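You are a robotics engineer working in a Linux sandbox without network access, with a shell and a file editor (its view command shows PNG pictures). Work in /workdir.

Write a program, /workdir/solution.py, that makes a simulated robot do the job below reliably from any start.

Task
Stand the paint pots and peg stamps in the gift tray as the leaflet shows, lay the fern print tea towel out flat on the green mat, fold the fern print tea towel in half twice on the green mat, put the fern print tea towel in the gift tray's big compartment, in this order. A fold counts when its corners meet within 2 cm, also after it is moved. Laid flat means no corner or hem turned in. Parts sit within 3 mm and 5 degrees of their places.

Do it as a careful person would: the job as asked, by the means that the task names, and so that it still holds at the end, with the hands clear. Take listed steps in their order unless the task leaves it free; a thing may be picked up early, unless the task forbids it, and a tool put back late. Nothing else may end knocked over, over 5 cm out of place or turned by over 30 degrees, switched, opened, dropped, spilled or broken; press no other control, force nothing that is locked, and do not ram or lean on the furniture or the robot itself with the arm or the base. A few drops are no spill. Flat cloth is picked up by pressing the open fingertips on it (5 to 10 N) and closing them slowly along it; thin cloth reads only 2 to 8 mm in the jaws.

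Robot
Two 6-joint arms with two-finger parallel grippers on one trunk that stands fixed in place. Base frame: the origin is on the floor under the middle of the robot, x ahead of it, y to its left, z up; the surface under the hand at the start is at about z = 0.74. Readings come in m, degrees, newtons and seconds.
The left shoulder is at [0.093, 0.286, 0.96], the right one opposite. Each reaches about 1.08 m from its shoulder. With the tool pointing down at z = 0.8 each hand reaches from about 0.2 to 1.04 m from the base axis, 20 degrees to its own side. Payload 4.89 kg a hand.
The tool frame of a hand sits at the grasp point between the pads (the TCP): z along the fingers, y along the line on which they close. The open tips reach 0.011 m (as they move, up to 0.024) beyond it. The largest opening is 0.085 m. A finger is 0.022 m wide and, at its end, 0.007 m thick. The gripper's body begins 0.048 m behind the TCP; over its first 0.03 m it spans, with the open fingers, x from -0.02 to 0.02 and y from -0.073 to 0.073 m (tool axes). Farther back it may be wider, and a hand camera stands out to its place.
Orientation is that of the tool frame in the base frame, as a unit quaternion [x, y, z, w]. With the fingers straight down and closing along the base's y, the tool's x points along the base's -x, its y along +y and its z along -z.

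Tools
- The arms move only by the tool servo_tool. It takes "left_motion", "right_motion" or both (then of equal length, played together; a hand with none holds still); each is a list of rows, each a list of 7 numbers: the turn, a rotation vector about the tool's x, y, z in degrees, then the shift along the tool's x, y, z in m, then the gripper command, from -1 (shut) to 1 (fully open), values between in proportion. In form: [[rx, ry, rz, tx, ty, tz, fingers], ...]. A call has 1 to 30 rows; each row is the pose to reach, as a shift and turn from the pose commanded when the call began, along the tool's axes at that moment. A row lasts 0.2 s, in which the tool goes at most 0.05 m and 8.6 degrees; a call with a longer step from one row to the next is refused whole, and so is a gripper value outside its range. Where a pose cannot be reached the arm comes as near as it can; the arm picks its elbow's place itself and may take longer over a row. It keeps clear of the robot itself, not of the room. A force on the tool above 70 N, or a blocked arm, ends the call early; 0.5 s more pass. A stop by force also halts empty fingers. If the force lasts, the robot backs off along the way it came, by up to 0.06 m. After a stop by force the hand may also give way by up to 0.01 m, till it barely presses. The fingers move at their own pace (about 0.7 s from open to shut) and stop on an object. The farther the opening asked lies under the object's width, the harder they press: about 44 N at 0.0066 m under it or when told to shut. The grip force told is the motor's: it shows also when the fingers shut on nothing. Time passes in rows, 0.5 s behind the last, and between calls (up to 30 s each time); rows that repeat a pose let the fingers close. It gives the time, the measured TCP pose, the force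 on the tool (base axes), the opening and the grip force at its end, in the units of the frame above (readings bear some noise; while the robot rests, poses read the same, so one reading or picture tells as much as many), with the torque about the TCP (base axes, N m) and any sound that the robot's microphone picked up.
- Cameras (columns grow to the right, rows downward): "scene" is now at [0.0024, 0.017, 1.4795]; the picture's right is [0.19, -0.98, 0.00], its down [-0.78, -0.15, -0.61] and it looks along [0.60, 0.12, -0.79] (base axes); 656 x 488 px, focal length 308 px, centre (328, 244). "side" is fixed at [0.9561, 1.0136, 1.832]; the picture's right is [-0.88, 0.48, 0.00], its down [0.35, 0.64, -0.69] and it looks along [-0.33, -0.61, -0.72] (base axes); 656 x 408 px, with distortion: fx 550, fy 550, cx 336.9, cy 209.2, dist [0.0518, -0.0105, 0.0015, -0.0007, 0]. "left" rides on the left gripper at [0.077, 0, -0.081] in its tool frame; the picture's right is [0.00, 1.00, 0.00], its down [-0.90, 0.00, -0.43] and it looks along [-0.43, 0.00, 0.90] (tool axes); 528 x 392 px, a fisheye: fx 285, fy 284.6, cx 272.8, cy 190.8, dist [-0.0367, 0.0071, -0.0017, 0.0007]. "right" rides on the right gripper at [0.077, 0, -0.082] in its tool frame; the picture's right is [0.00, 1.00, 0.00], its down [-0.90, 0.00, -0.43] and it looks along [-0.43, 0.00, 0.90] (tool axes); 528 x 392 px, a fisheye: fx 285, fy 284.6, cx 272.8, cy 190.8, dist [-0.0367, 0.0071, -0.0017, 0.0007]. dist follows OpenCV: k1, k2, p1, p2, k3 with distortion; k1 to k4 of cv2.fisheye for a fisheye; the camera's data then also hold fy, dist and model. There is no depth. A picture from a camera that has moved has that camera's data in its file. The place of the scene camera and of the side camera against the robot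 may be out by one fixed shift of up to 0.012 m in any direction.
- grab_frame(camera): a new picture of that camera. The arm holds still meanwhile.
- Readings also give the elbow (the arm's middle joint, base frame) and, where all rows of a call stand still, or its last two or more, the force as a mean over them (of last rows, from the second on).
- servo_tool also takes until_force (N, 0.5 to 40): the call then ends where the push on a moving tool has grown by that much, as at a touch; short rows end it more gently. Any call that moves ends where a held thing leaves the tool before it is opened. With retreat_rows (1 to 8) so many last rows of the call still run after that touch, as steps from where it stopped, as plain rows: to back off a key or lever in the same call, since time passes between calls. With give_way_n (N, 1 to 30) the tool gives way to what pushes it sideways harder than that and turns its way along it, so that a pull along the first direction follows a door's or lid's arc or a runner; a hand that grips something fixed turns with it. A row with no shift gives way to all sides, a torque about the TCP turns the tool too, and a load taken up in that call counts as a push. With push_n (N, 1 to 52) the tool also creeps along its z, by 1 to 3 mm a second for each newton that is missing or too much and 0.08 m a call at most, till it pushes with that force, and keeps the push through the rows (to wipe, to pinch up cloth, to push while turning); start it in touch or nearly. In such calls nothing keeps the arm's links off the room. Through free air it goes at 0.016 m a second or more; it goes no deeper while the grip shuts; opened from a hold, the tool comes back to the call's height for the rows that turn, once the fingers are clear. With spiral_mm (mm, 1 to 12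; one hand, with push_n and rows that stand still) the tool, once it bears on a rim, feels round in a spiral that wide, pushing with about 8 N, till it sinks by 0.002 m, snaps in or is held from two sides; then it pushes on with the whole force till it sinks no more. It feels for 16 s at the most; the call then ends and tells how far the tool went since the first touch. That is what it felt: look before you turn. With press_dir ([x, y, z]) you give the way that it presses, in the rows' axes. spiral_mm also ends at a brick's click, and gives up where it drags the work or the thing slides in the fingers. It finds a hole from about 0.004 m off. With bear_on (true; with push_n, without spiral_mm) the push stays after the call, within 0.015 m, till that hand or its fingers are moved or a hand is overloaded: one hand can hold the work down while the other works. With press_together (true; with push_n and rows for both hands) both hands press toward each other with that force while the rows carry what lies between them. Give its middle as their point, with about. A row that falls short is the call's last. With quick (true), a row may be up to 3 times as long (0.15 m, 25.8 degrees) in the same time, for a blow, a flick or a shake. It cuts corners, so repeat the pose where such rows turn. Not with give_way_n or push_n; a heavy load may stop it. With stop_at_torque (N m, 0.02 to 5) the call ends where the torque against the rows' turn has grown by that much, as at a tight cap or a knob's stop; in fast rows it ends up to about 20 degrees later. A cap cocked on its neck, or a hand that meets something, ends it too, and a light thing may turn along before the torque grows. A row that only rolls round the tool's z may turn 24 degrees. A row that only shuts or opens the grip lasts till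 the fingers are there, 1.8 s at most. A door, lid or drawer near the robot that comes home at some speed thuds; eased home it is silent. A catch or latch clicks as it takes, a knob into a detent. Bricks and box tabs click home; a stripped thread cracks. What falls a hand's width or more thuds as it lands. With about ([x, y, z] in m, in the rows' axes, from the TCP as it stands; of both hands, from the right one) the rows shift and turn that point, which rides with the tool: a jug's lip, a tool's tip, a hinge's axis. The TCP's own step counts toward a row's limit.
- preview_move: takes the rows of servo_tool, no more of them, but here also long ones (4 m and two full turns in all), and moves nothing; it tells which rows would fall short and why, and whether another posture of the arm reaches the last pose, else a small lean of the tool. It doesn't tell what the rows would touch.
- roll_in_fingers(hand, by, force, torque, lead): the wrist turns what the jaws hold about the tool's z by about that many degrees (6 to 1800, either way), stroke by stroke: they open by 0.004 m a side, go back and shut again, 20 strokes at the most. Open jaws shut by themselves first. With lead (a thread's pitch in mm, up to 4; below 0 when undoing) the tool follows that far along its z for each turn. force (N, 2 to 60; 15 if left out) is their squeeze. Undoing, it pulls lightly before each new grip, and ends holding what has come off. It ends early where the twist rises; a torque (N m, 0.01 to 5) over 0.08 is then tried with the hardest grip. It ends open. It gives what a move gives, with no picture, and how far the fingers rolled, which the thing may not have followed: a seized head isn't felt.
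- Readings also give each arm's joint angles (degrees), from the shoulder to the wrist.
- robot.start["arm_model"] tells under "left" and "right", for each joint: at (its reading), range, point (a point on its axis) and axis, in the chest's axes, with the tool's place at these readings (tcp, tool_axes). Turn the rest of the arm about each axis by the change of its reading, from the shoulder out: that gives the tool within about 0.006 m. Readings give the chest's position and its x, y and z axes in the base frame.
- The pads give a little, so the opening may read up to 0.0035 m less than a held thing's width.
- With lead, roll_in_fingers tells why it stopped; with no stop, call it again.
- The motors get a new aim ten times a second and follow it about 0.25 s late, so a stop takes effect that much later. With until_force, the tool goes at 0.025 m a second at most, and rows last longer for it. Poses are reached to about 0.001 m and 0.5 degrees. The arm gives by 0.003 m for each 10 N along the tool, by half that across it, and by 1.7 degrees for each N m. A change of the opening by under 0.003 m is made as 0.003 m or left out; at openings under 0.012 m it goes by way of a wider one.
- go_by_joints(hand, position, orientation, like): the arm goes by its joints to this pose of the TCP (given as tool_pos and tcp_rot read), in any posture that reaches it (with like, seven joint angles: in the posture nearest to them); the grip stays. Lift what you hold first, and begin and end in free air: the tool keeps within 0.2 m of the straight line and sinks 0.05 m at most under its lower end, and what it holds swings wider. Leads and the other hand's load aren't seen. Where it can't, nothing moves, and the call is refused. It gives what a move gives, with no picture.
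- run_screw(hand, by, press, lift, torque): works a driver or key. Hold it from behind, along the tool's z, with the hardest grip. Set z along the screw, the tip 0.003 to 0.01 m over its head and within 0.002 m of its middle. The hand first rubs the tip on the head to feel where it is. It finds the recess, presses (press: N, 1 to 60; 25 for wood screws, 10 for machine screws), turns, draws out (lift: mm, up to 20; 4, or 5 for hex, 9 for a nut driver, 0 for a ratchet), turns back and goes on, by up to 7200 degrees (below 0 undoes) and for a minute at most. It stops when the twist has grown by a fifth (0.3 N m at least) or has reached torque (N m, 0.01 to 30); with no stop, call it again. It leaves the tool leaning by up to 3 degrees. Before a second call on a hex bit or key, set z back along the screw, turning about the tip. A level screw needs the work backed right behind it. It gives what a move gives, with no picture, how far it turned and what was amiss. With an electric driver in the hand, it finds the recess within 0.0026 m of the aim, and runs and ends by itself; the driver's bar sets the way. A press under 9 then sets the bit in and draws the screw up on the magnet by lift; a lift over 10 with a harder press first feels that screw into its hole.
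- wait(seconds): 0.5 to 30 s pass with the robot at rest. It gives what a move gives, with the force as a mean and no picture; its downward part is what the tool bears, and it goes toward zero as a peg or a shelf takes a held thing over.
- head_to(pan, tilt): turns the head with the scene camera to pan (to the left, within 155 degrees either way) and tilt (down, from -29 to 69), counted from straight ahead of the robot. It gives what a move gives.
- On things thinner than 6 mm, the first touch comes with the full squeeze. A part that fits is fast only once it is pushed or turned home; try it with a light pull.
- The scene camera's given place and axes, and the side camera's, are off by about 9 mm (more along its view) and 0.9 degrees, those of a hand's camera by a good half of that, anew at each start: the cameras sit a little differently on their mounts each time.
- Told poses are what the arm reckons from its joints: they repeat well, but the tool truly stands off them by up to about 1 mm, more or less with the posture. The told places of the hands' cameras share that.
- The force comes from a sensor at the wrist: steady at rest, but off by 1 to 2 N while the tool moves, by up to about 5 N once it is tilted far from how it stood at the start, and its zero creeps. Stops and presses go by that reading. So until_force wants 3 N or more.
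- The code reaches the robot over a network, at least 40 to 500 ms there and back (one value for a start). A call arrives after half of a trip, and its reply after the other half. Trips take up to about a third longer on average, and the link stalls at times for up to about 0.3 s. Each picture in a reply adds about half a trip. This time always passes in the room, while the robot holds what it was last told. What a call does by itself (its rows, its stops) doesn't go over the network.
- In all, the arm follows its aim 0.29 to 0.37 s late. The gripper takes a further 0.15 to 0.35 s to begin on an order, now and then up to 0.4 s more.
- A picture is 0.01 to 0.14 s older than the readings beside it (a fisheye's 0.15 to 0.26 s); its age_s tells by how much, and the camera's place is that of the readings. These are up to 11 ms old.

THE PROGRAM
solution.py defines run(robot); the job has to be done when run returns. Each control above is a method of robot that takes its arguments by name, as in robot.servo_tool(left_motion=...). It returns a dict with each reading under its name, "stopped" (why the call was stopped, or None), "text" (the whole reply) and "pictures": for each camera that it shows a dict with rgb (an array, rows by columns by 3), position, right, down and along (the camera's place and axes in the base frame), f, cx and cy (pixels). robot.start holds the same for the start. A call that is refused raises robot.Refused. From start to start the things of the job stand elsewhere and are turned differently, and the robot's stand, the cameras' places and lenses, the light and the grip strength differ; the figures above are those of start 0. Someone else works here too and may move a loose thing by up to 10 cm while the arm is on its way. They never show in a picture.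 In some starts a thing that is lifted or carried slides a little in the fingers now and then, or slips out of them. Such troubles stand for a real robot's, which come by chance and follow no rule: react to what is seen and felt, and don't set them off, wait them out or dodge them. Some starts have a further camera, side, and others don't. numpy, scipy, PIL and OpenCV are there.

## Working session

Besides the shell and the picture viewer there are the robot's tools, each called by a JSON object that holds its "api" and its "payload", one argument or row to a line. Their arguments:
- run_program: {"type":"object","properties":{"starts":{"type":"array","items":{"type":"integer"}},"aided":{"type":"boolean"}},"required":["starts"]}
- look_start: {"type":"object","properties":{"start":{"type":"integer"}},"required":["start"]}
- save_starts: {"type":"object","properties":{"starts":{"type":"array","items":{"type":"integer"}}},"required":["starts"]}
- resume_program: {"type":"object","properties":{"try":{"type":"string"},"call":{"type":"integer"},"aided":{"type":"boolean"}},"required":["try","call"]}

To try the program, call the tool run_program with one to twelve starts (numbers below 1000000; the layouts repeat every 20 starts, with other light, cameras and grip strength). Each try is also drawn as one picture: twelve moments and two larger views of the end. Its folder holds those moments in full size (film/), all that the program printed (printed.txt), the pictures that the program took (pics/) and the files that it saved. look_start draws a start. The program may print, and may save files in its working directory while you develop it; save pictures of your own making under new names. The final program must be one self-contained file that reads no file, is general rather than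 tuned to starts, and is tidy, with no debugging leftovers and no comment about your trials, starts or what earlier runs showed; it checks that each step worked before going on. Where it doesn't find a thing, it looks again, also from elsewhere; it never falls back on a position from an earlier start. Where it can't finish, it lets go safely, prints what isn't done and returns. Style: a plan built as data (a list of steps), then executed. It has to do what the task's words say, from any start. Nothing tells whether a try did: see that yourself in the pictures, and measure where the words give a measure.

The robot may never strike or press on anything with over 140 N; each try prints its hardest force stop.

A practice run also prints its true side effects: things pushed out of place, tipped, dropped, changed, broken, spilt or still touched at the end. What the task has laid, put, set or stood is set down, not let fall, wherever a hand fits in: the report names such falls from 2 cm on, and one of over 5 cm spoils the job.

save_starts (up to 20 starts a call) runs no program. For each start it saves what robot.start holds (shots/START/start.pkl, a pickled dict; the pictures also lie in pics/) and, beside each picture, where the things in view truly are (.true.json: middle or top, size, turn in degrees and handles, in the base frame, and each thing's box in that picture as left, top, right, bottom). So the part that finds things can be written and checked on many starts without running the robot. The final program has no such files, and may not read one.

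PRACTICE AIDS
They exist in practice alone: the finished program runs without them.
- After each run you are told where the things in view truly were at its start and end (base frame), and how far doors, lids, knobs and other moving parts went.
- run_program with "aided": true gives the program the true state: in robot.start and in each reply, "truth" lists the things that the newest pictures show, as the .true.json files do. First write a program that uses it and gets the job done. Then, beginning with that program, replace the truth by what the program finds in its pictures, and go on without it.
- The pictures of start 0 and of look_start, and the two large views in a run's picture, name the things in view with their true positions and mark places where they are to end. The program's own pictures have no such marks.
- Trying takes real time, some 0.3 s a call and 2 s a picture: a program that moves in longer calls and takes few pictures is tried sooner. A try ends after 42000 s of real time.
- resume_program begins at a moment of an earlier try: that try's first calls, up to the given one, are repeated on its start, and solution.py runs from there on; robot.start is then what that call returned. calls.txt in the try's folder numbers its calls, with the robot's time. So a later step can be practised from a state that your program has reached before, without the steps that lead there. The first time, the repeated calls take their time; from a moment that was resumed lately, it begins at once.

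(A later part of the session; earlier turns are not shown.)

View /workdir/dev/m.png

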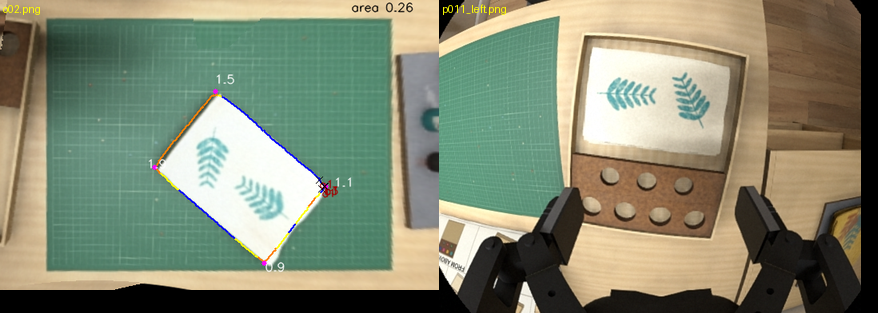

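```bash
cd /workdir && wc -l src/*.py && cat src/a_head.py src/c_rig.py
```

```text
    86 src/a_head.py
    72 src/b_camera.py
    85 src/base0.py
   149 src/c_rig.py
   151 src/d_mat.py
   211 src/e_parts.py
    88 src/f_tray.py
    86 src/g_bench.py
   330 src/h_pack.py
   163 src/i_towel.py
   283 src/j_cloth.py
   131 src/k_spread.py
   109 src/l_fold.py
    56 src/z_dev.py
    99 src/z_dev2.py
  2099 total
"""Packs the gift set: stands the pots and stamps in the tray, then spreads, folds and adds the towel.

Lengths are in metres and angles in degrees, in the robot's base frame.
"""
import functools

import cv2
import numpy as np
from scipy import ndimage
from scipy.optimize import least_squares
from scipy.sparse import coo_matrix, csgraph
from scipy.spatial.transform import Rotation

HANDS = ("left", "right")
UP = np.array([0.0, 0.0, 1.0])
TABLE = 0.74  # height of the table top
WIDE = 0.085  # the largest opening


class Trouble(Exception):
    """A step didn't work out."""


# ---------------------------------------------------------------- geometry

def turn(axis, degrees):
    return Rotation.from_euler(axis, degrees, degrees=True).as_matrix()


def tool(yaw=0.0, pitch=0.0, roll=0.0):
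    """Tool axes: fingers down and camera toward the robot at zero; pitch swings the tips away from the camera."""
    return turn("z", yaw) @ turn("y", -pitch) @ turn("x", roll) @ np.diag([-1.0, 1.0, -1.0])


def yaw_of(axes):
    return float(np.degrees(np.arctan2(-axes[0, 1], axes[1, 1])))


def leaning(lean):
    """The turn that swings fingers which point down toward a level vector, by as many degrees as it is long."""
    return Rotation.from_rotvec([lean[1], -lean[0], 0.0], degrees=True).as_matrix()


def between(first, last, share):
    """Tool axes part of the way from first to last, turning by way of zero yaw, where the wrist has room."""
    yaws = yaw_of(first), yaw_of(last)
    lean, last_lean = turn("z", -yaws[0]) @ first, turn("z", -yaws[1]) @ last
    change = Rotation.from_matrix(lean.T @ last_lean).as_rotvec()
    return turn("z", yaws[0] + share * (yaws[1] - yaws[0])) @ lean @ Rotation.from_rotvec(share * change).as_matrix()


def unit(v):
    v = np.asarray(v, float)
    return v / max(np.linalg.norm(v), 1e-12)


def heading(v):
    return float(np.degrees(np.arctan2(v[1], v[0])))


def direction(degrees):
    return np.array([np.cos(np.radians(degrees)), np.sin(np.radians(degrees))])


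def left_of(v):
    return np.array([-v[1], v[0]])


def wrap(degrees, period=360.0):
    return (degrees + period / 2) % period - period / 2


def at(xy, z):
    xy = np.asarray(xy, float)[..., :2]
    return np.concatenate([xy, np.broadcast_to(z, xy.shape[:-1])[..., None]], -1)


def distance(a, b):
    return float(np.linalg.norm(np.asarray(a) - np.asarray(b)))


def tip_reach(width):
    """How far the fingertips stand beyond the TCP at an opening."""
    return float(np.interp(width, [0.02, 0.03, 0.04, 0.06, WIDE], [0.0235, 0.023, 0.0218, 0.018, 0.0101]))


# ---------------------------------------------------------------- the robot

class Arm:
    """Kinematics of one arm, to tell beforehand which poses it reaches."""

    def __init__(self, model, chest):
        self.chest = np.array(chest, float)
        self.moving = [i for i, axis in enumerate(model["axis"]) if np.any(axis)]
        self.zero = np.array(model["at"], float)[self.moving]
        self.limits = np.array(model["range"], float)[self.moving]
        self.points = np.array(model["point"], float)[self.moving]
        self.axes = np.array([unit(model["axis"][i]) for i in self.moving])
        self.tcp = np.array(model["tcp"], float)
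        self.tool_axes = Rotation.from_matrix(np.array(model["tool_axes"], float).T).as_matrix()

    def forward(self, angles):
        turns = Rotation.from_rotvec(self.axes * (angles - self.zero)[:, None], degrees=True).as_matrix()
        axes, shift, joints, lines = np.eye(3), self.chest, [], []
        for point, axis, step in zip(self.points, self.axes, turns):
            joints.append(axes @ point + shift)
            lines.append(axes @ axis)
            axes = axes @ step
            shift = joints[-1] - axes @ point
        return axes @ self.tcp + shift, axes @ self.tool_axes, np.array(joints), np.array(lines)

    def solve(self, place, axes, seed):
        """Joint angles for a pose in the posture of seed, or None."""
        angles = np.array(seed, float)
        for _ in range(60):
            tcp, tool_axes, joints, lines = self.forward(angles)
            error = np.r_[place - tcp, 0.3 * Rotation.from_matrix(axes @ tool_axes.T).as_rotvec()]
            if np.linalg.norm(error) < 3e-4:
                return angles
            jacobian = np.r_[np.cross(lines, tcp - joints).T, 0.3 * lines.T]
            step = np.degrees(np.linalg.solve(jacobian.T @ jacobian + 1e-4 * np.eye(6), jacobian.T @ error))
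            angles += step * min(1.0, 20 / np.abs(step).max())
        return None

    def room(self, angles):
        """Degrees left before a joint's end, a stretched elbow or a straight wrist."""
        if angles is None:
            return -90.0
        ends = np.minimum(angles - self.limits[:, 0], self.limits[:, 1] - angles).min()
        return float(min(ends, angles[2] - 12, angles[4] - 15, 165 - angles[4]))


class Rig:
    """Moves the hands to poses in the base frame and takes pictures."""

    def __init__(self, robot):
        self.robot = robot
        self.reading = robot.start
        self.arms = {h: Arm(robot.start["arm_model"][h], robot.start["chest position"]) for h in HANDS}
        self.aim = {h: self.pose(h) for h in HANDS}
        self.opening = {h: WIDE for h in HANDS}
        self.mount = {h: np.zeros(6) for h in HANDS}
        self.balance = {h: np.ones(3) for h in HANDS}

    def pose(self, hand):
        return (np.array(self.reading[hand + "_tool_pos"], float),
                Rotation.from_quat(self.reading[hand + "_tcp_rot"]).as_matrix())

    def width(self, hand):
        return self.reading[hand + "_grip_width"]

    def force(self, hand):
        return np.array(self.reading[hand + "_wrist_force"], float)

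    def joints(self, hand):
        return np.array(self.reading[hand + "_joint angles"], float)[self.arms[hand].moving]

    def room(self, hand, place, axes):
        arm = self.arms[hand]
        return arm.room(arm.solve(np.asarray(place, float), axes, arm.zero))

    def picture(self, hand):
        picture = Picture(self.robot.grab_frame(camera=hand)["pictures"][hand], self.mount[hand], self.balance[hand])
        picture.hide_gripper(*self.pose(hand), self.width(hand))
        return picture

    def play(self, tracks, **options):
        """Sends each hand through its list of (place, axes, opening); gives why it stopped, or None."""
        length = max(len(track) for track in tracks.values())
        tracks = {h: track + track[-1:] * (length - len(track)) for h, track in tracks.items()}
        for first in range(0, length, 30):
            motions = {}
            for hand, track in tracks.items():
                origin, frame = self.aim[hand]
                motions[hand + "_motion"] = [
                    np.r_[Rotation.from_matrix(frame.T @ axes).as_rotvec(degrees=True), frame.T @ (place - origin),
                          np.clip(2 * opening / WIDE - 1, -1, 1)].tolist()
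                    for place, axes, opening in track[first:first + 30]]
            try:
                self.reading = self.robot.servo_tool(**motions, **options)
            except self.robot.Refused as refusal:
                raise Trouble(f"a move was refused ({refusal})") from refusal
            stopped = self.reading["stopped"]
            for hand, track in tracks.items():
                place, axes, self.opening[hand] = track[first:first + 30][-1]
                if not stopped and "push_n" not in options and distance(self.pose(hand)[0], place) > 0.012:
                    stopped = "fell short"
            for hand, track in tracks.items():
                self.follow(hand, *track[first:first + 30][-1][:2], bool(stopped or "push_n" in options))
            if stopped:
                return stopped
        return None

    def follow(self, hand, place, axes, cut_short):
        """Keeps the record of the commanded pose, from which rows count, in line with the readings."""
        now, now_axes = self.pose(hand)
        twist = Rotation.from_matrix(axes.T @ now_axes).as_rotvec()
        twist_share = 1.0 if np.linalg.norm(twist) > np.radians(1.2) else 0.0 if cut_short else 0.25
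        share = 1.0 if cut_short or distance(now, place) > 0.002 else 0.25
        self.aim[hand] = (place + share * (now - place), axes @ Rotation.from_rotvec(twist_share * twist).as_matrix())

    def track(self, hand, poses, step=0.045, rows=1):
        """Rows along straight legs through (place, axes, opening) poses; None keeps a value."""
        (place, axes), opening, track = self.aim[hand], self.opening[hand], []
        for pose in poses:
            pose = tuple(pose) + (None,) * (3 - len(pose))
            goal = place if pose[0] is None else np.asarray(pose[0], float)
            goal_axes = axes if pose[1] is None else pose[1]
            opening = opening if pose[2] is None else pose[2]
            angle = 10 * Rotation.from_matrix(axes.T @ between(axes, goal_axes, 0.1)).magnitude()
            count = int(max(rows, np.ceil(distance(goal, place) / step), np.ceil(angle / 0.135)))
            track += [(place + (goal - place) * k / count, between(axes, goal_axes, k / count), opening)
                      for k in range(1, count + 1)]
            place, axes = goal, goal_axes
        return track

    def go(self, hand, *poses, step=0.045, rest=0, **options):
        """Moves one hand through the poses and rests for some rows."""
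        track = self.track(hand, poses, step)
        return self.play({hand: track + track[-1:] * rest}, **options)

    def grip(self, hand, opening):
        return self.go(hand, (None, None, opening))

    def rise(self, hand, z, **options):
        place = self.aim[hand][0]
        return self.go(hand, (at(place, z),), **options) if place[2] < z - 0.001 else None

    def move(self, step=0.045, rest=0, options=None, **goals):
        """Moves the hands together, each to a (place, axes, opening), and rests for some rows."""
        rows = max(len(self.track(h, [goal], step)) for h, goal in goals.items())
        tracks = {h: self.track(h, [goal], step, rows) for h, goal in goals.items()}
        return self.play({h: t + t[-1:] * rest for h, t in tracks.items()}, **(options or {}))
```

```bash
cd /workdir && cat src/i_towel.py src/j_cloth.py
```

```text
# ---------------------------------------------------------------- seeing the towel

LONG, SHORT = 0.434, 0.295  # the towel's sides
PACE = 0.002  # spacing of an outline's points


def towel_mask(picture, chart, mat):
    """Where a picture shows the towel on a chart of the table top, and where it shows anything at all."""
    colour = chart.view(picture, smooth(picture, 0.6), TABLE)
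    seen = chart.view(picture, picture.clear.astype(np.float32), TABLE) > 0.99
    red, green, blue = np.moveaxis(colour, -1, 0)
    on_mat = (np.abs(mat.local(chart.points)) < mat.half - 0.003).all(-1)
    bare = is_mat(colour) & (blue < 0.885 * green)
    level = np.median(green[bare & on_mat & seen]) if (bare & on_mat & seen).any() else 80.0
    white = (green > 0.95 * level) & (red > 0.88 * green) & (red < 1.14 * green) & (blue > 0.82 * green) & (blue < 1.08 * green)
    teal = (red < 0.9 * green) & (blue > 0.885 * green) & (green > 0.8 * level)
    brown = (red > 1.1 * green) & (red < 1.8 * green) & (blue + 0.36 * red > 1.21 * green) & (blue < 0.9 * green) & (green > 0.6 * level)
    cloth = np.where(on_mat, ~bare & (colour.max(-1) > 0.4 * level), white | teal | brown) & seen
    labels, count = ndimage.label(opened(closed(opened(cloth, 1), 1), 2))
    pieces = 1 + np.flatnonzero(ndimage.sum(white & on_mat, labels, 1 + np.arange(count)) * chart.cell ** 2 > 0.001)
    return ndimage.binary_fill_holes(np.isin(labels, pieces)), seen


def resample(ring):
    """A closed line with its points evenly spaced."""
    ring = np.r_[ring, ring[:1]]
    steps = np.r_[0, np.cumsum(np.linalg.norm(np.diff(ring[:, :2], axis=0), axis=1))]
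    marks = np.linspace(0, steps[-1], int(steps[-1] / PACE), endpoint=False)
    return np.stack([np.interp(marks, steps, column) for column in ring.T], -1)


def fit_line(points):
    """Middle, direction (from the first point to the last) and scatter of the line through points."""
    middle = points.mean(0)
    way = np.linalg.svd(points - middle, full_matrices=False)[2][0]
    way = way * np.sign(way @ (points[-1] - points[0]) + 1e-12)
    return middle, way, float(np.std((points - middle) @ left_of(way)))


def crossing(line, other):
    """Where two lines, each given by a point and a direction, meet."""
    return line[0] + line[1] * ((other[0] - line[0]) @ left_of(other[1])) / (line[1] @ left_of(other[1]))


def signed_depth(mask):
    """How many cells each cell lies inside a mask's edge; below zero outside."""
    depth = ndimage.distance_transform_edt(mask) - ndimage.distance_transform_edt(~mask)
    return depth - 0.5 * np.sign(depth)


class Corner:
    """A bend of the outline: its tip, the ways along both edges, and how unlike a bare corner of the towel it is."""

    def __init__(self, outline, index):
        self.index = index
        arcs = [outline.arc(index + way * 4, index + way * 20) for way in (1, -1)]
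        (first, ahead, scatter), (second, behind, other_scatter) = (fit_line(arc[:, :2]) for arc in arcs)
        self.edges = {1: ahead, -1: behind}
        self.angle = (heading(behind) - heading(ahead)) % 360
        self.inward = direction(heading(ahead) + self.angle / 2)
        self.tip = outline.points[index]
        if 25 < self.angle < 155:
            self.tip = crossing((first, ahead), (second, behind))
        self.height = max(float(np.mean(arc[:, 2])) for arc in arcs)
        self.flaw = (abs(self.angle - 90) / 15 + max(self.height - 0.003, 0) / 0.008 + max(scatter, other_scatter) / 0.002
                     + max(distance(self.tip, outline.points[index]) - 0.004, 0) / 0.005)


class Outline:
    """The towel's outline from above, anticlockwise, with the height of the edge from its shift between views."""

    def __init__(self, pictures, mat):
        chart = self.chart = Chart(mat.centre, mat.half + [0.028, 0.07], 0.0012)
        masks, seen = (np.array(layers) for layers in zip(*(towel_mask(p, chart, mat) for p in pictures)))
        self.mask = ndimage.binary_fill_holes(largest(2 * masks.sum(0) >= np.maximum(seen.sum(0), 1)))
        if self.mask.sum() * chart.cell ** 2 < 0.004:
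            raise Trouble("the towel isn't to be seen")
        ring = max(cv2.findContours(self.mask.astype(np.uint8), cv2.RETR_EXTERNAL, cv2.CHAIN_APPROX_NONE)[0], key=len)[::-1, 0]
        ring = resample(ndimage.gaussian_filter1d(chart.point(ring), 1.5, axis=0, mode="wrap"))
        tangents = np.roll(ring, -2, 0) - np.roll(ring, 2, 0)
        normals = tangents[:, ::-1] * [1, -1] / np.maximum(np.linalg.norm(tangents, axis=1, keepdims=True), 1e-9)
        cells = chart.index(ring)[:, ::-1].T
        shifts, slopes, weights = [], [], []
        for picture, mask, clear in zip(pictures, masks, seen):
            shifts.append(ndimage.map_coordinates(signed_depth(mask), cells, order=1, mode="nearest") * chart.cell)
            slopes.append(((ring - picture.place[:2]) * normals).sum(1) / (picture.place[2] - TABLE))
            margin = chart.lookup(ndimage.distance_transform_edt(clear), ring) * chart.cell
            weights.append(margin > np.abs(shifts[-1]) + 0.004)
        shifts, slopes, weights = np.array(shifts), np.array(slopes), np.array(weights) + 1e-6
        shift, slope = (np.average(values, axis=0, weights=weights) for values in (shifts, slopes))
        moments = [ndimage.gaussian_filter1d((weights * (slopes - slope) * values).sum(0), 2, mode="wrap")
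                   for values in (shifts - shift, slopes - slope)]
        heights = np.clip(moments[0] / (moments[1] + 0.003), 0, 0.06)
        ring = resample(np.c_[ring + normals * (shift - heights * slope)[:, None], heights])
        self.points, self.heights = ring[:, :2], ring[:, 2]
        self.area = cv2.contourArea(self.points.astype(np.float32))
        self.centre = chart.points[self.mask].mean(0)
        self.corners = self.find_corners()

    def arc(self, first, last):
        """The points from one index to another, with their heights."""
        indices = np.arange(first, last, 1 if last > first else -1) % len(self.points)
        return np.c_[self.points[indices], self.heights[indices]]

    def find_corners(self):
        """The convex bends, the most corner-like first."""
        ahead, behind = (np.roll(self.points, way, 0) - self.points for way in (-8, 8))
        bend = ahead[:, 0] * behind[:, 1] - ahead[:, 1] * behind[:, 0]
        angles = np.degrees(np.arctan2(bend, (ahead * behind).sum(1))) % 360
        peaks = np.flatnonzero((angles == ndimage.minimum_filter1d(angles, 13, mode="wrap")) & (angles < 150))
        return sorted((Corner(self, index) for index in peaks), key=lambda corner: corner.flaw)

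    def frame(self):
        """The four points, anticlockwise, where the lines along the sides of a roughly rectangular outline meet."""
        box = cv2.boxPoints(cv2.minAreaRect(self.points.astype(np.float32))).astype(float)
        box = sorted(box, key=lambda point: heading(point - box.mean(0)))
        lines = []
        for first, last in zip(box, np.roll(box, -1, 0)):
            along, inward = ((self.points - first) @ way for way in (unit(last - first), left_of(unit(last - first))))
            side = self.points[(np.abs(along / distance(first, last) - 0.5) < 0.42) & (inward < 0.04)]
            lines.append(fit_line(side if len(side) > 10 else np.array([first, last])))
        return np.array([crossing(lines[k - 1], lines[k]) for k in range(4)])

    def sides(self):
        """The lengths of the frame's sides, the shortest first."""
        frame = self.frame()
        return np.sort(np.linalg.norm(frame - np.roll(frame, 1, 0), axis=1))

    def gaps(self):
        """How far the outline stays from each point of the frame."""
        return np.linalg.norm(self.points - self.frame()[:, None], axis=2).min(1)

    def edge_toward(self, corner, point):
        """The way round (1 or -1) by which a straight edge runs from a corner to a point, or 0."""
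        count = int(0.65 * distance(corner.tip, point) / PACE)
        for way in (1, -1):
            _, along, scatter = fit_line(self.arc(corner.index + 4 * way, corner.index + count * way)[:, :2])
            if scatter < 0.006 and along @ unit(point - corner.tip) > 0.9:
                return way
        return 0

    def corner_near(self, point):
        return min(self.corners, key=lambda corner: distance(corner.tip, point))

    def shift(self, picture, spot, mat):
        """How far the outline around a spot is off in a closer picture; None if it doesn't fit there."""
        chart = Chart(spot, 0.2, 0.001)
        mask, seen = towel_mask(picture, chart, mat)
        points = picture.on_plane(picture.project(at(self.points, TABLE + self.heights)), TABLE)
        margin = ndimage.distance_transform_edt(np.pad(seen, 1))[1:-1, 1:-1] * chart.cell
        points = points[chart.lookup(margin, points) > 0.012]
        if len(points) < 20 or not mask.any():
            return None
        weights = np.exp(-np.linalg.norm(points - spot, axis=1) / 0.06)
        depths = signed_depth(mask) * chart.cell

        def gaps(shift):
            return ndimage.map_coordinates(depths, chart.index(points + shift)[:, ::-1].T, order=1, mode="nearest")

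        shift = least_squares(lambda s: np.r_[weights * gaps(s), 0.1 * s], np.zeros(2), x_scale=0.01, loss="soft_l1", f_scale=0.001).x
        return shift if np.average(np.abs(gaps(shift)), weights=weights) < 0.008 and np.linalg.norm(shift) < 0.015 else None


# ---------------------------------------------------------------- handling cloth

SPAN = 0.04  # the opening from which the fingers gather cloth
PRESS = 9.0  # newtons, with which they bear on it
INSET = 0.011  # from a hem to the middle of the fingertips
SCOOP = 0.014  # how far a finger slides under an edge
BRINK = 0.006  # from a corner to the inner face of the finger that is set on it
CAMERA = np.array([0.077, 0.0, -0.081])  # in the tool's frame
EMPTY = 0.0015  # shut fingers that read less hold no cloth
MARGIN = 0.03  # from the mat to the table's front edge
UPRIGHT = np.zeros(2)


class Grip:
    """A pinch: the fingers meet at spot, both moving or only the one that goes along."""

    def __init__(self, spot, along, inward, centred=False, yaw=0.0, span=SPAN, pitch=0.0):
        self.spot, self.along, self.inward = np.array(spot), unit(along), unit(inward)
        self.centred, self.yaw, self.span, self.pitch = centred, yaw, span, pitch

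    @classmethod
    def at_corner(cls, corner, way):
        along = corner.edges[way]
        inward = way * left_of(along)
        return cls(corner.tip + (SPAN + BRINK) * along + INSET * inward, along, inward)

    @property
    def start(self):
        """Where the middle between the open fingers is."""
        return self.spot - self.along * self.span / 2 * (not self.centred)


class Cloth:
    """Looks at the towel, pinches it, lifts it and lays it down."""

    def __init__(self, bench):
        self.bench, self.rig = bench, bench.rig
        self.held = {}  # the grip of each hand that holds the towel
        self.outward = {}
        self.outline = None

    def look(self):
        """The towel's outline, from three places above the mat."""
        rig, mat, pictures = self.rig, self.bench.mat, []
        hand = "right" if "left" in self.held else "left"
        if not self.held:
            self.bench.park(OTHER[hand])
        rig.rise(hand, CRUISE)
        for ahead, aside in ((0.04, 0.18), (-0.18, 0.1), (0.0, -0.02 if self.held else -0.06)):
            for back in np.arange(0, 0.2, 0.02):
                axes = tool(0, np.degrees(np.arctan2(back - ahead, 0.4)) - 12)
                place = at(mat.point([ahead - back, SIDE[hand] * aside]), TABLE + 0.4) - axes @ CAMERA
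                if rig.room(hand, place, axes) > 6:
                    break
            rig.go(hand, (place, axes, WIDE), rest=1)
            pictures.append(rig.picture(hand))
        self.outline = Outline(pictures, mat)
        return self.outline

    def stance(self, hand, grip):
        """Tool axes for a pinch, as upright and as near the grip's yaw as the arm allows; None if out of reach."""
        yaw = grip.yaw + wrap(heading(grip.along) + 90 - grip.yaw, 180)
        for pitch in grip.pitch + np.array([0, 8, -8, 16, -16, 24, -24]):
            for axes in (tool(yaw, pitch), tool(wrap(yaw + 180), pitch)):
                rooms = (self.rig.room(hand, self.touching(spot, axes, 0.0) + lift * UP, axes)
                         for spot, lift in ((grip.start, 0.09), (grip.spot, 0.0)))
                if abs(yaw_of(axes)) < max(135, abs(grip.yaw) + 10) and all(room > 4 for room in rooms):
                    return axes
        return None

    def aloft(self, hand, tips, yaw, lean=UPRIGHT):
        """The pose with the fingertips at a place, leaning as told or as nearly so as the arm allows."""
        choices = []
        for slant in sorted(range(-36, 61, 6), key=abs):
            axes = leaning([slant, 0]) @ leaning(lean) @ tool(yaw, self.held[hand].pitch)
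            place = tips - tip_reach(0.0) * axes[:, 2]
            choices.append((self.rig.room(hand, place, axes), place, axes))
            if choices[-1][0] > 12:
                break
        return max(choices, key=lambda choice: choice[0])[1:]

    def tips(self, hand):
        place, axes = self.rig.aim[hand]
        return place + tip_reach(0.0) * axes[:, 2]

    def touching(self, spot, axes, opening):
        """Where the TCP is with the fingertips on the table at a spot."""
        return at(spot, TABLE + 0.011 * abs(axes[2, 0])) - tip_reach(opening) * axes[:, 2]

    def approach(self, hand, grip, axes):
        """Brings the open fingers over a grip, and corrects the grip by a close look."""
        rig = self.rig
        if axes is None or rig.go(hand, (self.touching(grip.start, axes, SPAN) + 0.09 * UP, axes, grip.span), rest=1):
            raise Trouble("a hand doesn't get to the towel")
        shift = self.outline.shift(rig.picture(hand), grip.start, self.bench.mat)
        if shift is None:
            raise Trouble("the towel isn't where it was")
        grip.spot, grip.yaw = grip.spot + shift, yaw_of(axes)

    def pinch(self, grips):
        """Presses the open fingertips of one hand or both on the cloth and closes them along it."""
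        rig = self.rig
        for hand in sorted(grips):
            self.approach(hand, grips[hand], self.stance(hand, grips[hand]))
        places = {h: self.touching(grip.start, rig.aim[h][1], grip.span) for h, grip in grips.items()}
        if rig.move(**{h: (place + 0.02 * UP,) for h, place in places.items()}):
            raise Trouble("a hand doesn't get to the towel")
        rig.move(step=0.005, options={"until_force": 5}, **{h: (place + 0.003 * UP,) for h, place in places.items()})
        rig.move(rest=1, options={"push_n": PRESS}, **{h: (None,) for h in grips})
        tracks = {}
        for hand, grip in grips.items():
            poses = []
            for share in (0.25, 0.5, 0.75, 1.0):
                poses += [(None, None, grip.span * (1 - share))]
                poses += [(rig.aim[hand][0] + at(share * (grip.spot - grip.start), 0.0),)] * (not grip.centred)
            tracks[hand] = rig.track(hand, poses + [(None,)])
            self.outward[hand] = -np.sign(grip.along @ rig.aim[hand][1][:2, 1])
        rig.play(tracks, push_n=PRESS)
        self.held.update(grips)
        self.check(None)

    def scoop(self, hand, edge, outward):
        """Slides one finger along the mat under a raised edge, and closes the other one on it."""
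        rig, grip = self.rig, Grip(edge, outward, -outward, centred=True, span=0.034)
        for tilt in (40, 35, 30, 25):
            axes = leaning(-tilt * outward) @ tool(wrap(heading(outward) - 90))
            if all(rig.room(hand, self.touching(edge + 0.02 * outward, axes, 0.0) + lift * UP, axes) > 4 for lift in (0.0, 0.09)):
                break
        self.approach(hand, grip, axes)
        under = axes[:, 1] * np.sign(axes[:2, 1] @ outward)

        def jaw(out, opening):
            """The TCP's place with the lower fingertip on the table, that far outside the edge."""
            tip = at(grip.spot + out * outward, TABLE - 0.007 * under[2])
            return tip - under * opening / 2 - tip_reach(opening) * axes[:, 2]

        start = jaw(0.012, grip.span)
        if rig.go(hand, (start + 0.012 * UP,)):
            raise Trouble("a hand doesn't get to the towel")
        rig.go(hand, (start - 0.004 * UP,), step=0.004, until_force=4)
        lift = (rig.aim[hand][0][2] - start[2] + 0.0012) * UP
        poses = [(start + lift,), (jaw(-SCOOP, grip.span) + lift,), (None,)]
        for opening in np.linspace(grip.span, 0, 5)[1:]:
            poses += [(None, None, opening), (jaw(-SCOOP, max(opening, 0.006)) + lift,)]
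        stopped = rig.go(hand, *poses, step=0.006, rest=2)
        self.held[hand] = grip
        self.check(stopped)

    def check(self, stopped):
        """Makes sure that a move went through with the cloth still in the fingers."""
        if any(self.rig.width(hand) < EMPTY for hand in self.held):
            raise Trouble("the towel isn't in the fingers")
        if stopped:
            raise Trouble("a hand didn't get there with the towel")

    def release(self, *hands, opening=SPAN):
        """Opens the fingers and lifts them off."""
        rig = self.rig
        rig.move(rest=1, **{h: (None, None, opening) for h in hands})
        clear = {h: (rig.aim[h][0] - 0.07 * rig.aim[h][1][:, 2],) for h in hands}
        if rig.move(step=0.025, **clear):
            rig.move(step=0.025, **clear)
        self.held = {h: grip for h, grip in self.held.items() if h not in hands}

    def smooth_out(self):
        """Lets go by undoing the pinch: the loose end is swept under the outer finger, which draws the ridge flat."""
        rig, tracks = self.rig, {}
        for hand in self.held:
            axes, spot = rig.aim[hand][1], self.tips(hand)[:2]
            way = self.outward[hand] * unit(axes[:2, 1])

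            def pose(out, lift, opening=0.0):
                return (self.touching(spot + out * way, axes, opening) + lift * UP,)

            poses = [pose(0, 0.02), pose(-0.006, 0.011), pose(-0.012, 0.005), pose(-0.014, 0.001), pose(-0.014, 0.001), pose(0, 0.001)]
            for opening in np.linspace(0, SPAN, 5)[1:]:
                poses += [pose(opening / 2, 0.001, opening), (None, None, opening)]
            tracks[hand] = rig.track(hand, poses)
        rig.play(tracks)
        self.release(*tracks)

    def trail(self, hand, inward):
        """Lets the towel hang from one hand, and draws it out along the mat toward that hand's side."""
        rig, mat, side, grip = self.rig, self.bench.mat, SIDE[hand], self.held[hand]
        self.bench.park(OTHER[hand])
        yaw = wrap(grip.yaw - 90 * side - heading(inward))
        yaw = yaw if abs(yaw) < 120 else wrap(yaw + 180)
        ahead = min(0.0, 0.72 - mat.centre[0])
        top, *way_down = (self.aloft(hand, at(mat.point([ahead, aside * side]), TABLE + height), yaw)
                          for aside, height in ((-0.15, 0.535), (-0.12, 0.49), (0.05, 0.32), (0.25, 0.12), (0.3, 0.09)))
        halfway = self.aloft(hand, at((self.tips(hand) + top[0]) / 2, TABLE + 0.33), (yaw + grip.yaw) / 2)
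        grip.yaw = yaw
        self.check(rig.go(hand, halfway, top, step=0.035, rest=4))
        self.check(rig.go(hand, *way_down, step=0.03))

    def middle(self):
        return np.mean([self.tips(h) for h in self.held], axis=0)

    def bar(self):
        """From the right hand's fingertips to the left one's."""
        return (self.tips("left") - self.tips("right"))[:2]

    def spread(self):
        return float(np.linalg.norm(self.bar()))

    def swing(self, middle, height, angle=0.0, scale=1.0, lean=UPRIGHT, step=0.03, rest=0):
        """Moves the hands that hold the cloth like the ends of a bar, which turns by an angle and grows by a scale."""
        hands, centre, goal = sorted(self.held), self.middle(), at(middle, TABLE + height)

        def tips(hand, share):
            arm = (self.tips(hand) - centre) * [1 + share * (scale - 1), 1 + share * (scale - 1), 1 - share]
            return centre + share * (goal - centre) + turn("z", share * angle) @ arm

        first = {h: self.rig.aim[h][1] for h in hands}
        for grip in self.held.values():
            limit = max(150, abs(grip.yaw))
            grip.yaw = np.clip(grip.yaw + angle, -limit, limit)
        last = {h: self.aloft(h, tips(h, 1.0), self.held[h].yaw, lean)[1] for h in hands}
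        turning = max(10 * Rotation.from_matrix(first[h].T @ between(first[h], last[h], 0.1)).magnitude() for h in hands)
        longest = max(distance(tips(h, 0.0), tips(h, 0.1)) for h in hands) * 10
        rows = int(max(longest / step, turning / 0.12)) + 1
        tracks = {h: [] for h in hands}
        for hand in hands:
            for share in np.r_[np.linspace(0, 1, rows + 1)[1:], [1.0] * rest]:
                axes = between(first[hand], last[hand], share)
                tracks[hand].append((tips(hand, share) - tip_reach(0.0) * axes[:, 2], axes, 0.0))
        self.check(self.rig.play(tracks))

    def stretch(self, longest):
        """Draws the hands apart till the cloth between them is taut, or they are that far apart."""
        rig = self.rig
        way, slack = unit(self.tips("left") - self.tips("right")), longest - self.spread()
        if slack > 0.004 and rig.move(step=0.0025, options={"until_force": 3.5},
                                      **{h: (rig.aim[h][0] + SIDE[h] * way * slack / 2,) for h in HANDS}):
            rig.move(**{h: (rig.aim[h][0] - SIDE[h] * way * 0.002,) for h in HANDS})
        self.check(None)

    def hoist(self):
        """Hangs the towel between both hands, taut, over the middle of the mat."""
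        mat = self.bench.mat
        near = mat.point([min(0.0, 0.72 - mat.centre[0]), 0.0])
        self.swing((self.middle()[:2] + near) / 2, 0.17, scale=0.96)
        self.swing(near, LONG + 0.01, wrap(mat.yaw + 90 - heading(self.bar())), rest=2)
        self.stretch(np.hypot(LONG, SHORT) - 0.02)

    def lay_out(self, away, depth, end, floor=0.0):
        """Lays down what hangs that deep so that it trails: away from the robot (1) over the table's edge, or toward it (-1)."""
        mat = self.bench.mat
        if away > 0:
            drag = end[0] + mat.half[0] + MARGIN + 0.025 - depth
            course = (drag, -0.03), (drag + 0.03, 0.02), (0.03, 0.04)
        else:
            drag = min(mat.half[0] - 0.025 - end[0] - depth, 0.09)
            course = (drag, -0.025), (0.01 + drag / 2, 0.015), (0.015, 0.06)
        for k, (to_drag, laid) in enumerate(course):
            spot = mat.point([end[0] - away * (depth - laid + to_drag), end[1]])
            self.swing(spot, floor + depth - laid, step=0.02 if k else 0.03, rest=0 if k else 3)
        self.swing(mat.point(end), floor + 0.022, step=0.02, rest=1)

    def free_empty_hands(self):
        for hand in [h for h in self.held if self.rig.width(h) < EMPTY]:
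            self.release(hand)

    def put_down(self):
        """Lowers what the hands still hold onto the mat and lets go."""
        rig, mat = self.rig, self.bench.mat
        self.free_empty_hands()
        if len(self.held) == 1:
            hand = next(iter(self.held))
            self.bench.park(OTHER[hand])
            tips = self.tips(hand)
            spot = mat.point(np.clip(mat.local(tips), [-0.03, -0.1], [0.03, 0.1]))
            high = max(tips[2], TABLE + 0.35 * (distance(spot, tips[:2]) > 0.15))
            way = at(tips, high), at(spot, high), at(spot, TABLE + 0.04)
            rig.go(hand, *(self.aloft(hand, place, self.held[hand].yaw) for place in way), step=0.03)
        elif self.held:
            shift = at(mat.centre - self.middle()[:2], 0.0)
            rig.move(step=0.03, **{h: (rig.aim[h][0] + shift,) for h in HANDS})
            rig.move(step=0.03, **{h: (rig.aim[h][0] + (TABLE + 0.04 - self.tips(h)[2]) * UP,) for h in HANDS})
        if self.held:
            self.release(*self.held)
```

```bash
cd /workdir && cat src/k_spread.py src/l_fold.py
```

```text
# ---------------------------------------------------------------- spreading the towel

SPREAD_STEPS = 30


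class Spreader:
    """Goes hand over hand from corner to corner: lays the towel by a diagonal, by a short hem, and at last by a long hem."""

    def __init__(self, cloth):
        self.cloth, self.mat = cloth, cloth.bench.mat
        self.chance = np.random.default_rng(0)
        self.shunned = []
        self.hems_laid = []

    def is_flat(self, outline):
        """Whether the towel lies on the mat at its full size, with no hem or corner turned in."""
        slack = 0.0015 * np.clip(len(self.hems_laid) - 2, 0, 5)
        return (outline.area > (0.975 - slack) * LONG * SHORT and outline.gaps().max() < 0.016 + slack
                and (outline.sides() > np.array([SHORT, SHORT, LONG, LONG]) - 0.008 - slack).all()
                and (np.abs(self.mat.local(outline.frame())) < self.mat.half).all())

    def grip_at(self, outline, corner, toward):
        """A pinch at a corner, if it can be along the edge that runs most nearly toward a point."""
        way = max((1, -1), key=lambda w: corner.edges[w] @ (toward - corner.tip))
        for grip in (Grip.at_corner(corner, way), Grip.at_corner(corner, -way)):
            finger = grip.spot + np.array([[0.0, -0.004], [0.012, -0.002], [0.012, 0.01]]) @ [grip.along, grip.inward]
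            if corner.flaw < 4 and outline.chart.lookup(outline.mask, finger).all():
                return grip
        return Grip(corner.tip + 0.034 * corner.inward, left_of(corner.inward), corner.inward, centred=True)

    def doubt(self, corner):
        """The cost of relying on a corner; chance keeps a choice that leads nowhere from being made again and again."""
        shunned = sum(distance(corner.tip, spot) < 0.06 for spot in self.shunned)
        return min(corner.flaw, 4) + 3 * shunned + self.chance.uniform(0, 0.4)

    def hems(self, outline):
        """Yields (cost, pinches by hand, True) for the long hems of a towel that is nearly open."""
        frame = outline.frame()
        for first, last in zip(frame, np.roll(frame, -1, 0)):
            along, ends = unit(last - first), [outline.corner_near(first), outline.corner_near(last)]
            if distance(first, last) > LONG - 0.08 and all(distance(c.tip, end) < 0.04 for c, end in zip(ends, (first, last))):
                grips = [Grip(end + way * (SPAN + BRINK) * along + INSET * left_of(along), way * along, left_of(along))
                         for way, end in ((1, first), (-1, last))]
                grips = [grip if corner.flaw > 1.5 else self.grip_at(outline, corner, grip.spot) for grip, corner in zip(grips, ends)]
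                again = [np.sign(along[1])] == self.hems_laid[-1:]
                yield sum(map(self.doubt, ends)) - 12 + 4 * again, dict(zip(HANDS, grips[::1 if along[1] < 0 else -1])), True

    def openings(self, outline):
        """Yields (cost, pinches by hand, whether they are a hem's ends) with both hands free."""
        if outline.area > 0.78 * LONG * SHORT:
            yield from self.hems(outline)
        for corner in outline.corners:
            grip = self.grip_at(outline, corner, outline.centre)
            for hand in HANDS:
                across = SIDE[hand] * self.mat.local(grip.spot)[1] < 0
                yield 4 + self.doubt(corner) - 8 * distance(corner.tip, outline.centre) + across, {hand: grip}, False

    def sequels(self, outline, holder):
        """Yields the like for the free hand, while the other one holds on."""
        anchor = self.cloth.tips(holder)
        for corner in outline.corners:
            grip, length = self.grip_at(outline, corner, anchor[:2]), distance(at(corner.tip, TABLE), anchor)
            if distance(grip.spot, anchor[:2]) > 0.17 and SIDE[holder] * (anchor[1] - grip.spot[1]) > 0.05:
                by_hem = length < LONG - 0.01 and corner.flaw < 3.5 and outline.edge_toward(corner, anchor[:2]) != 0
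                merit = 10 - 4 * length if by_hem else 14 * min(length, LONG + 0.03)
                yield self.doubt(corner) - merit, {OTHER[holder]: grip}, by_hem

    def advance(self):
        """Looks, and takes the next step; tells whether the towel lies flat."""
        cloth = self.cloth
        holder, outline = next(iter(cloth.held), None), cloth.look()
        if holder is None and self.is_flat(outline):
            return True
        options = sorted(self.sequels(outline, holder) if holder else self.openings(outline), key=lambda option: option[0])
        for _, grips, by_hem in options:
            spots = {h: grips[h].spot if h in grips else cloth.tips(h)[:2] for h in HANDS}
            for grip in grips.values():
                grip.yaw = wrap(heading(spots["left"] - spots["right"]) - 90) if holder or by_hem else 0.0
            if all(cloth.stance(hand, grip) is not None for hand, grip in grips.items()):
                self.shunned += [grip.start for grip in grips.values()]
                self.take(grips, by_hem, spots["left"] - spots["right"])
                return False
        cloth.put_down()
        raise Trouble("no corner of the towel is within reach")

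    def take(self, grips, by_hem, bar):
        """Makes the pinches, and lays the towel as suits them; the new grip is kept, unless the towel should be flat."""
        cloth, (keeper, grip) = self.cloth, list(grips.items())[-1]
        if len(grips) + len(cloth.held) == 1:
            cloth.bench.park(OTHER[keeper])
        cloth.pinch(grips)
        self.shunned = []
        if len(cloth.held) == 1:
            return cloth.trail(keeper, grip.inward + grip.along * (not grip.centred))
        cloth.hoist()
        away, spread = 1 if left_of(bar) @ grip.inward > 0 else -1, cloth.spread()
        if by_hem and SHORT + 0.01 < spread < LONG - 0.015:
            cloth.lay_out(away, SHORT - 2 * INSET, [away * (SHORT / 2 - INSET) - 0.012, 0.0])
            self.hems_laid.append(away)
            return cloth.smooth_out(SPAN)
        if by_hem and spread < SHORT + 0.01:
            ahead = 0.13 if away > 0 else -0.22
            cloth.lay_out(away, 0.28, [ahead, -0.08 * SIDE[keeper]], floor=0.12)
            self.hand_over(keeper)
            return cloth.swing(self.mat.point([0.9 * ahead, 0.2 * SIDE[keeper]]), 0.1)
        if spread < 0.28:
            cloth.release(OTHER[keeper])
            return cloth.trail(keeper, [0, -SIDE[keeper]])
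        cloth.lay_out(1, *((0.25, [0.08, 0.0]) if spread > LONG else (0.28, [0.12, 0.0])))
        return self.hand_over(keeper)

    def hand_over(self, keeper):
        self.shunned = [self.cloth.tips(OTHER[keeper])[:2]]
        self.cloth.release(OTHER[keeper])

    def spread(self):
        """Lays the towel out flat on the mat."""
        cloth = self.cloth
        self.shunned, self.hems_laid = [], []
        for _ in range(SPREAD_STEPS):
            try:
                if self.advance():
                    return
            except Trouble as trouble:
                print(f"{trouble}; looking again")
                cloth.free_empty_hands()
                if len(cloth.held) != 1 or cloth.middle()[2] > TABLE + 0.15 or not 0 < len(self.shunned) < 4:
                    cloth.put_down()
        raise Trouble("the towel doesn't lie flat")


# ---------------------------------------------------------------- folding the towel and putting it in the tray

ASKEW = 12.0  # the turn with which the strip is laid, which keeps the arms apart at the second fold
SPINE = 50.0  # the way that the second fold's crease is laid to face, for the left hand to get under it


def fits(outline, width, length):
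    """Whether an outline is a rectangle whose sides lie within the (least, most) of a width and a length."""
    least, most = np.array([width, width, length, length]).T
    return bool((least < outline.sides()).all() and (outline.sides() < most).all() and outline.gaps().max() < 0.02)


def is_strip(outline):
    return fits(outline, (0.138, 0.159), (0.42, 0.448))


def is_quarter(outline):
    return fits(outline, (0.138, 0.167), (0.204, 0.231))


class Folder:
    """Folds by pinching up both ends of the middle line and drawing the hanging halves onto the mat together."""

    def __init__(self, cloth):
        self.cloth, self.rig, self.bench = cloth, cloth.rig, cloth.bench

    def side(self, angle):
        """The middle and the outward normal of the towel's side that faces most nearly that way on the mat."""
        frame, way = self.cloth.outline.frame(), direction(self.bench.mat.yaw + angle)
        sides = [((first + last) / 2, left_of(unit(first - last))) for first, last in zip(frame, np.roll(frame, -1, 0))]
        return max(sides, key=lambda side: side[1] @ way)

    def pinch_line(self, left, right, span, pitch=0.0):
        """Gathers a ridge at two spots on the line of the fold."""
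        inward = {"left": unit(right - left), "right": unit(left - right)}
        self.cloth.pinch({h: Grip(spot, left_of(inward[h]), inward[h], True, heading(inward[h]), span, pitch)
                          for h, spot in zip(HANDS, (left, right))})

    def comb(self, depth, aside):
        """Hangs the halves beyond the table's front edge and draws them over it, which keeps their hems together."""
        cloth, mat = self.cloth, self.bench.mat
        edge = -mat.half[0] - MARGIN
        cloth.swing(cloth.middle(), depth + 0.04, rest=2)
        cloth.swing(cloth.middle(), depth + 0.04, wrap(mat.yaw + 90 - heading(cloth.bar())))
        cloth.swing(mat.point([edge - 0.05, aside]), depth + 0.04)
        cloth.swing(mat.point([edge - 0.05, aside]), 0.025, rest=2)
        cloth.swing(mat.point([edge + depth, aside]), 0.018, step=0.015)

    def settle(self, is_neat):
        self.cloth.release(*HANDS, opening=0.026)
        if not is_neat(self.cloth.look()):
            raise Trouble("the corners of the fold don't meet")

    def first(self):
        """Brings the long hems together; the crease is drawn taut so that it gets no pleat."""
        cloth, mat, span = self.cloth, self.bench.mat, 0.07
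        self.pinch_line(*(middle - 0.016 * outward for middle, outward in (self.side(90), self.side(-90))), span)
        spread = cloth.spread()
        cloth.swing(cloth.middle(), 0.03)
        cloth.stretch(spread + 0.025)
        self.comb((SHORT - span) / 2, 0.0)
        cloth.swing(mat.point([-0.018, 0.0]), 0.013, ASKEW, lean=-30 * direction(mat.yaw + ASKEW), step=0.015)
        self.settle(is_strip)

    def second(self):
        """Brings the strip's ends together; only a narrow pinch takes up both of its layers evenly."""
        cloth, mat, span, steps = self.cloth, self.bench.mat, 0.042, 4
        hems, outward = self.side(180)
        self.pinch_line(hems - (cloth.outline.sides()[:2].mean() - 0.025) * outward, hems - 0.016 * outward, span, 8.0)
        self.comb((LONG - span) / 2, -0.06 - mat.centre[1])
        pivot = cloth.middle()[:2] - 0.15 * direction(mat.yaw)
        for share in np.linspace(0, 1, steps + 1)[1:]:
            way = direction(mat.yaw + share * SPINE)
            pivot = pivot + 0.11 / steps * way
            cloth.swing(pivot + 0.15 * way, 0.018 - 0.005 * share, SPINE / steps, lean=-15 * share * way, step=0.015)
        self.settle(is_quarter)

    def way_in(self, outward):
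        """The way along the big compartment that the left hand can best take the towel's crease."""
        cloth, tray = self.cloth, self.bench.tray

        def merit(way):
            yaw = cloth.held["left"].yaw + wrap(heading(way) - heading(outward))
            places = [at(tray.point(COMPARTMENT) + along * way, TABLE + height) for along, height in ((-0.17, 0.28), (0.1, 0.04))]
            return min(20, *(self.rig.room("left", place, tool(yaw)) for place in places)) - 0.1 * abs(yaw)

        return max((direction(tray.yaw), direction(tray.yaw + 180)), key=merit)

    def stow(self):
        """Takes all layers at the second crease, and draws the towel over the tray's rim into the big compartment."""
        cloth, tray = self.cloth, self.bench.tray
        crease, outward = self.side(SPINE)
        length = cloth.outline.sides()[2:].mean()
        self.bench.park("right")
        self.rig.rise("left", CRUISE)
        cloth.scoop("left", crease, outward)
        depth, way = length - SCOOP, self.way_in(outward)
        rim, lean = tray.point(COMPARTMENT) - tray.half[0] * way, -STOW_LEAN * way
        cloth.swing(cloth.middle()[:2] - 0.15 * depth * outward, 0.5 * depth, step=0.02)
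        cloth.swing(cloth.middle()[:2] - 0.4 * depth * outward, depth + 0.07, step=0.02)
        cloth.swing(rim - 0.035 * way, depth + 0.07, wrap(heading(way) - heading(outward)), lean=lean)
        cloth.swing(rim - 0.035 * way, depth + 0.008, lean=lean, rest=3)
        for along, height in ((0.23, 0.85), (0.45, 0.72), (0.65, 0.45), (0.76, 0.2)):
            cloth.swing(rim + along * depth * way, TRAY_RIM - TABLE + height * depth, lean=lean, step=0.015)
        cloth.swing(tray.point(COMPARTMENT) + (depth - length / 2 - 0.002) * way, 0.02, lean=lean, step=0.012)
        cloth.release("left", opening=0.02)

STOW_LEAN = 25.0
```

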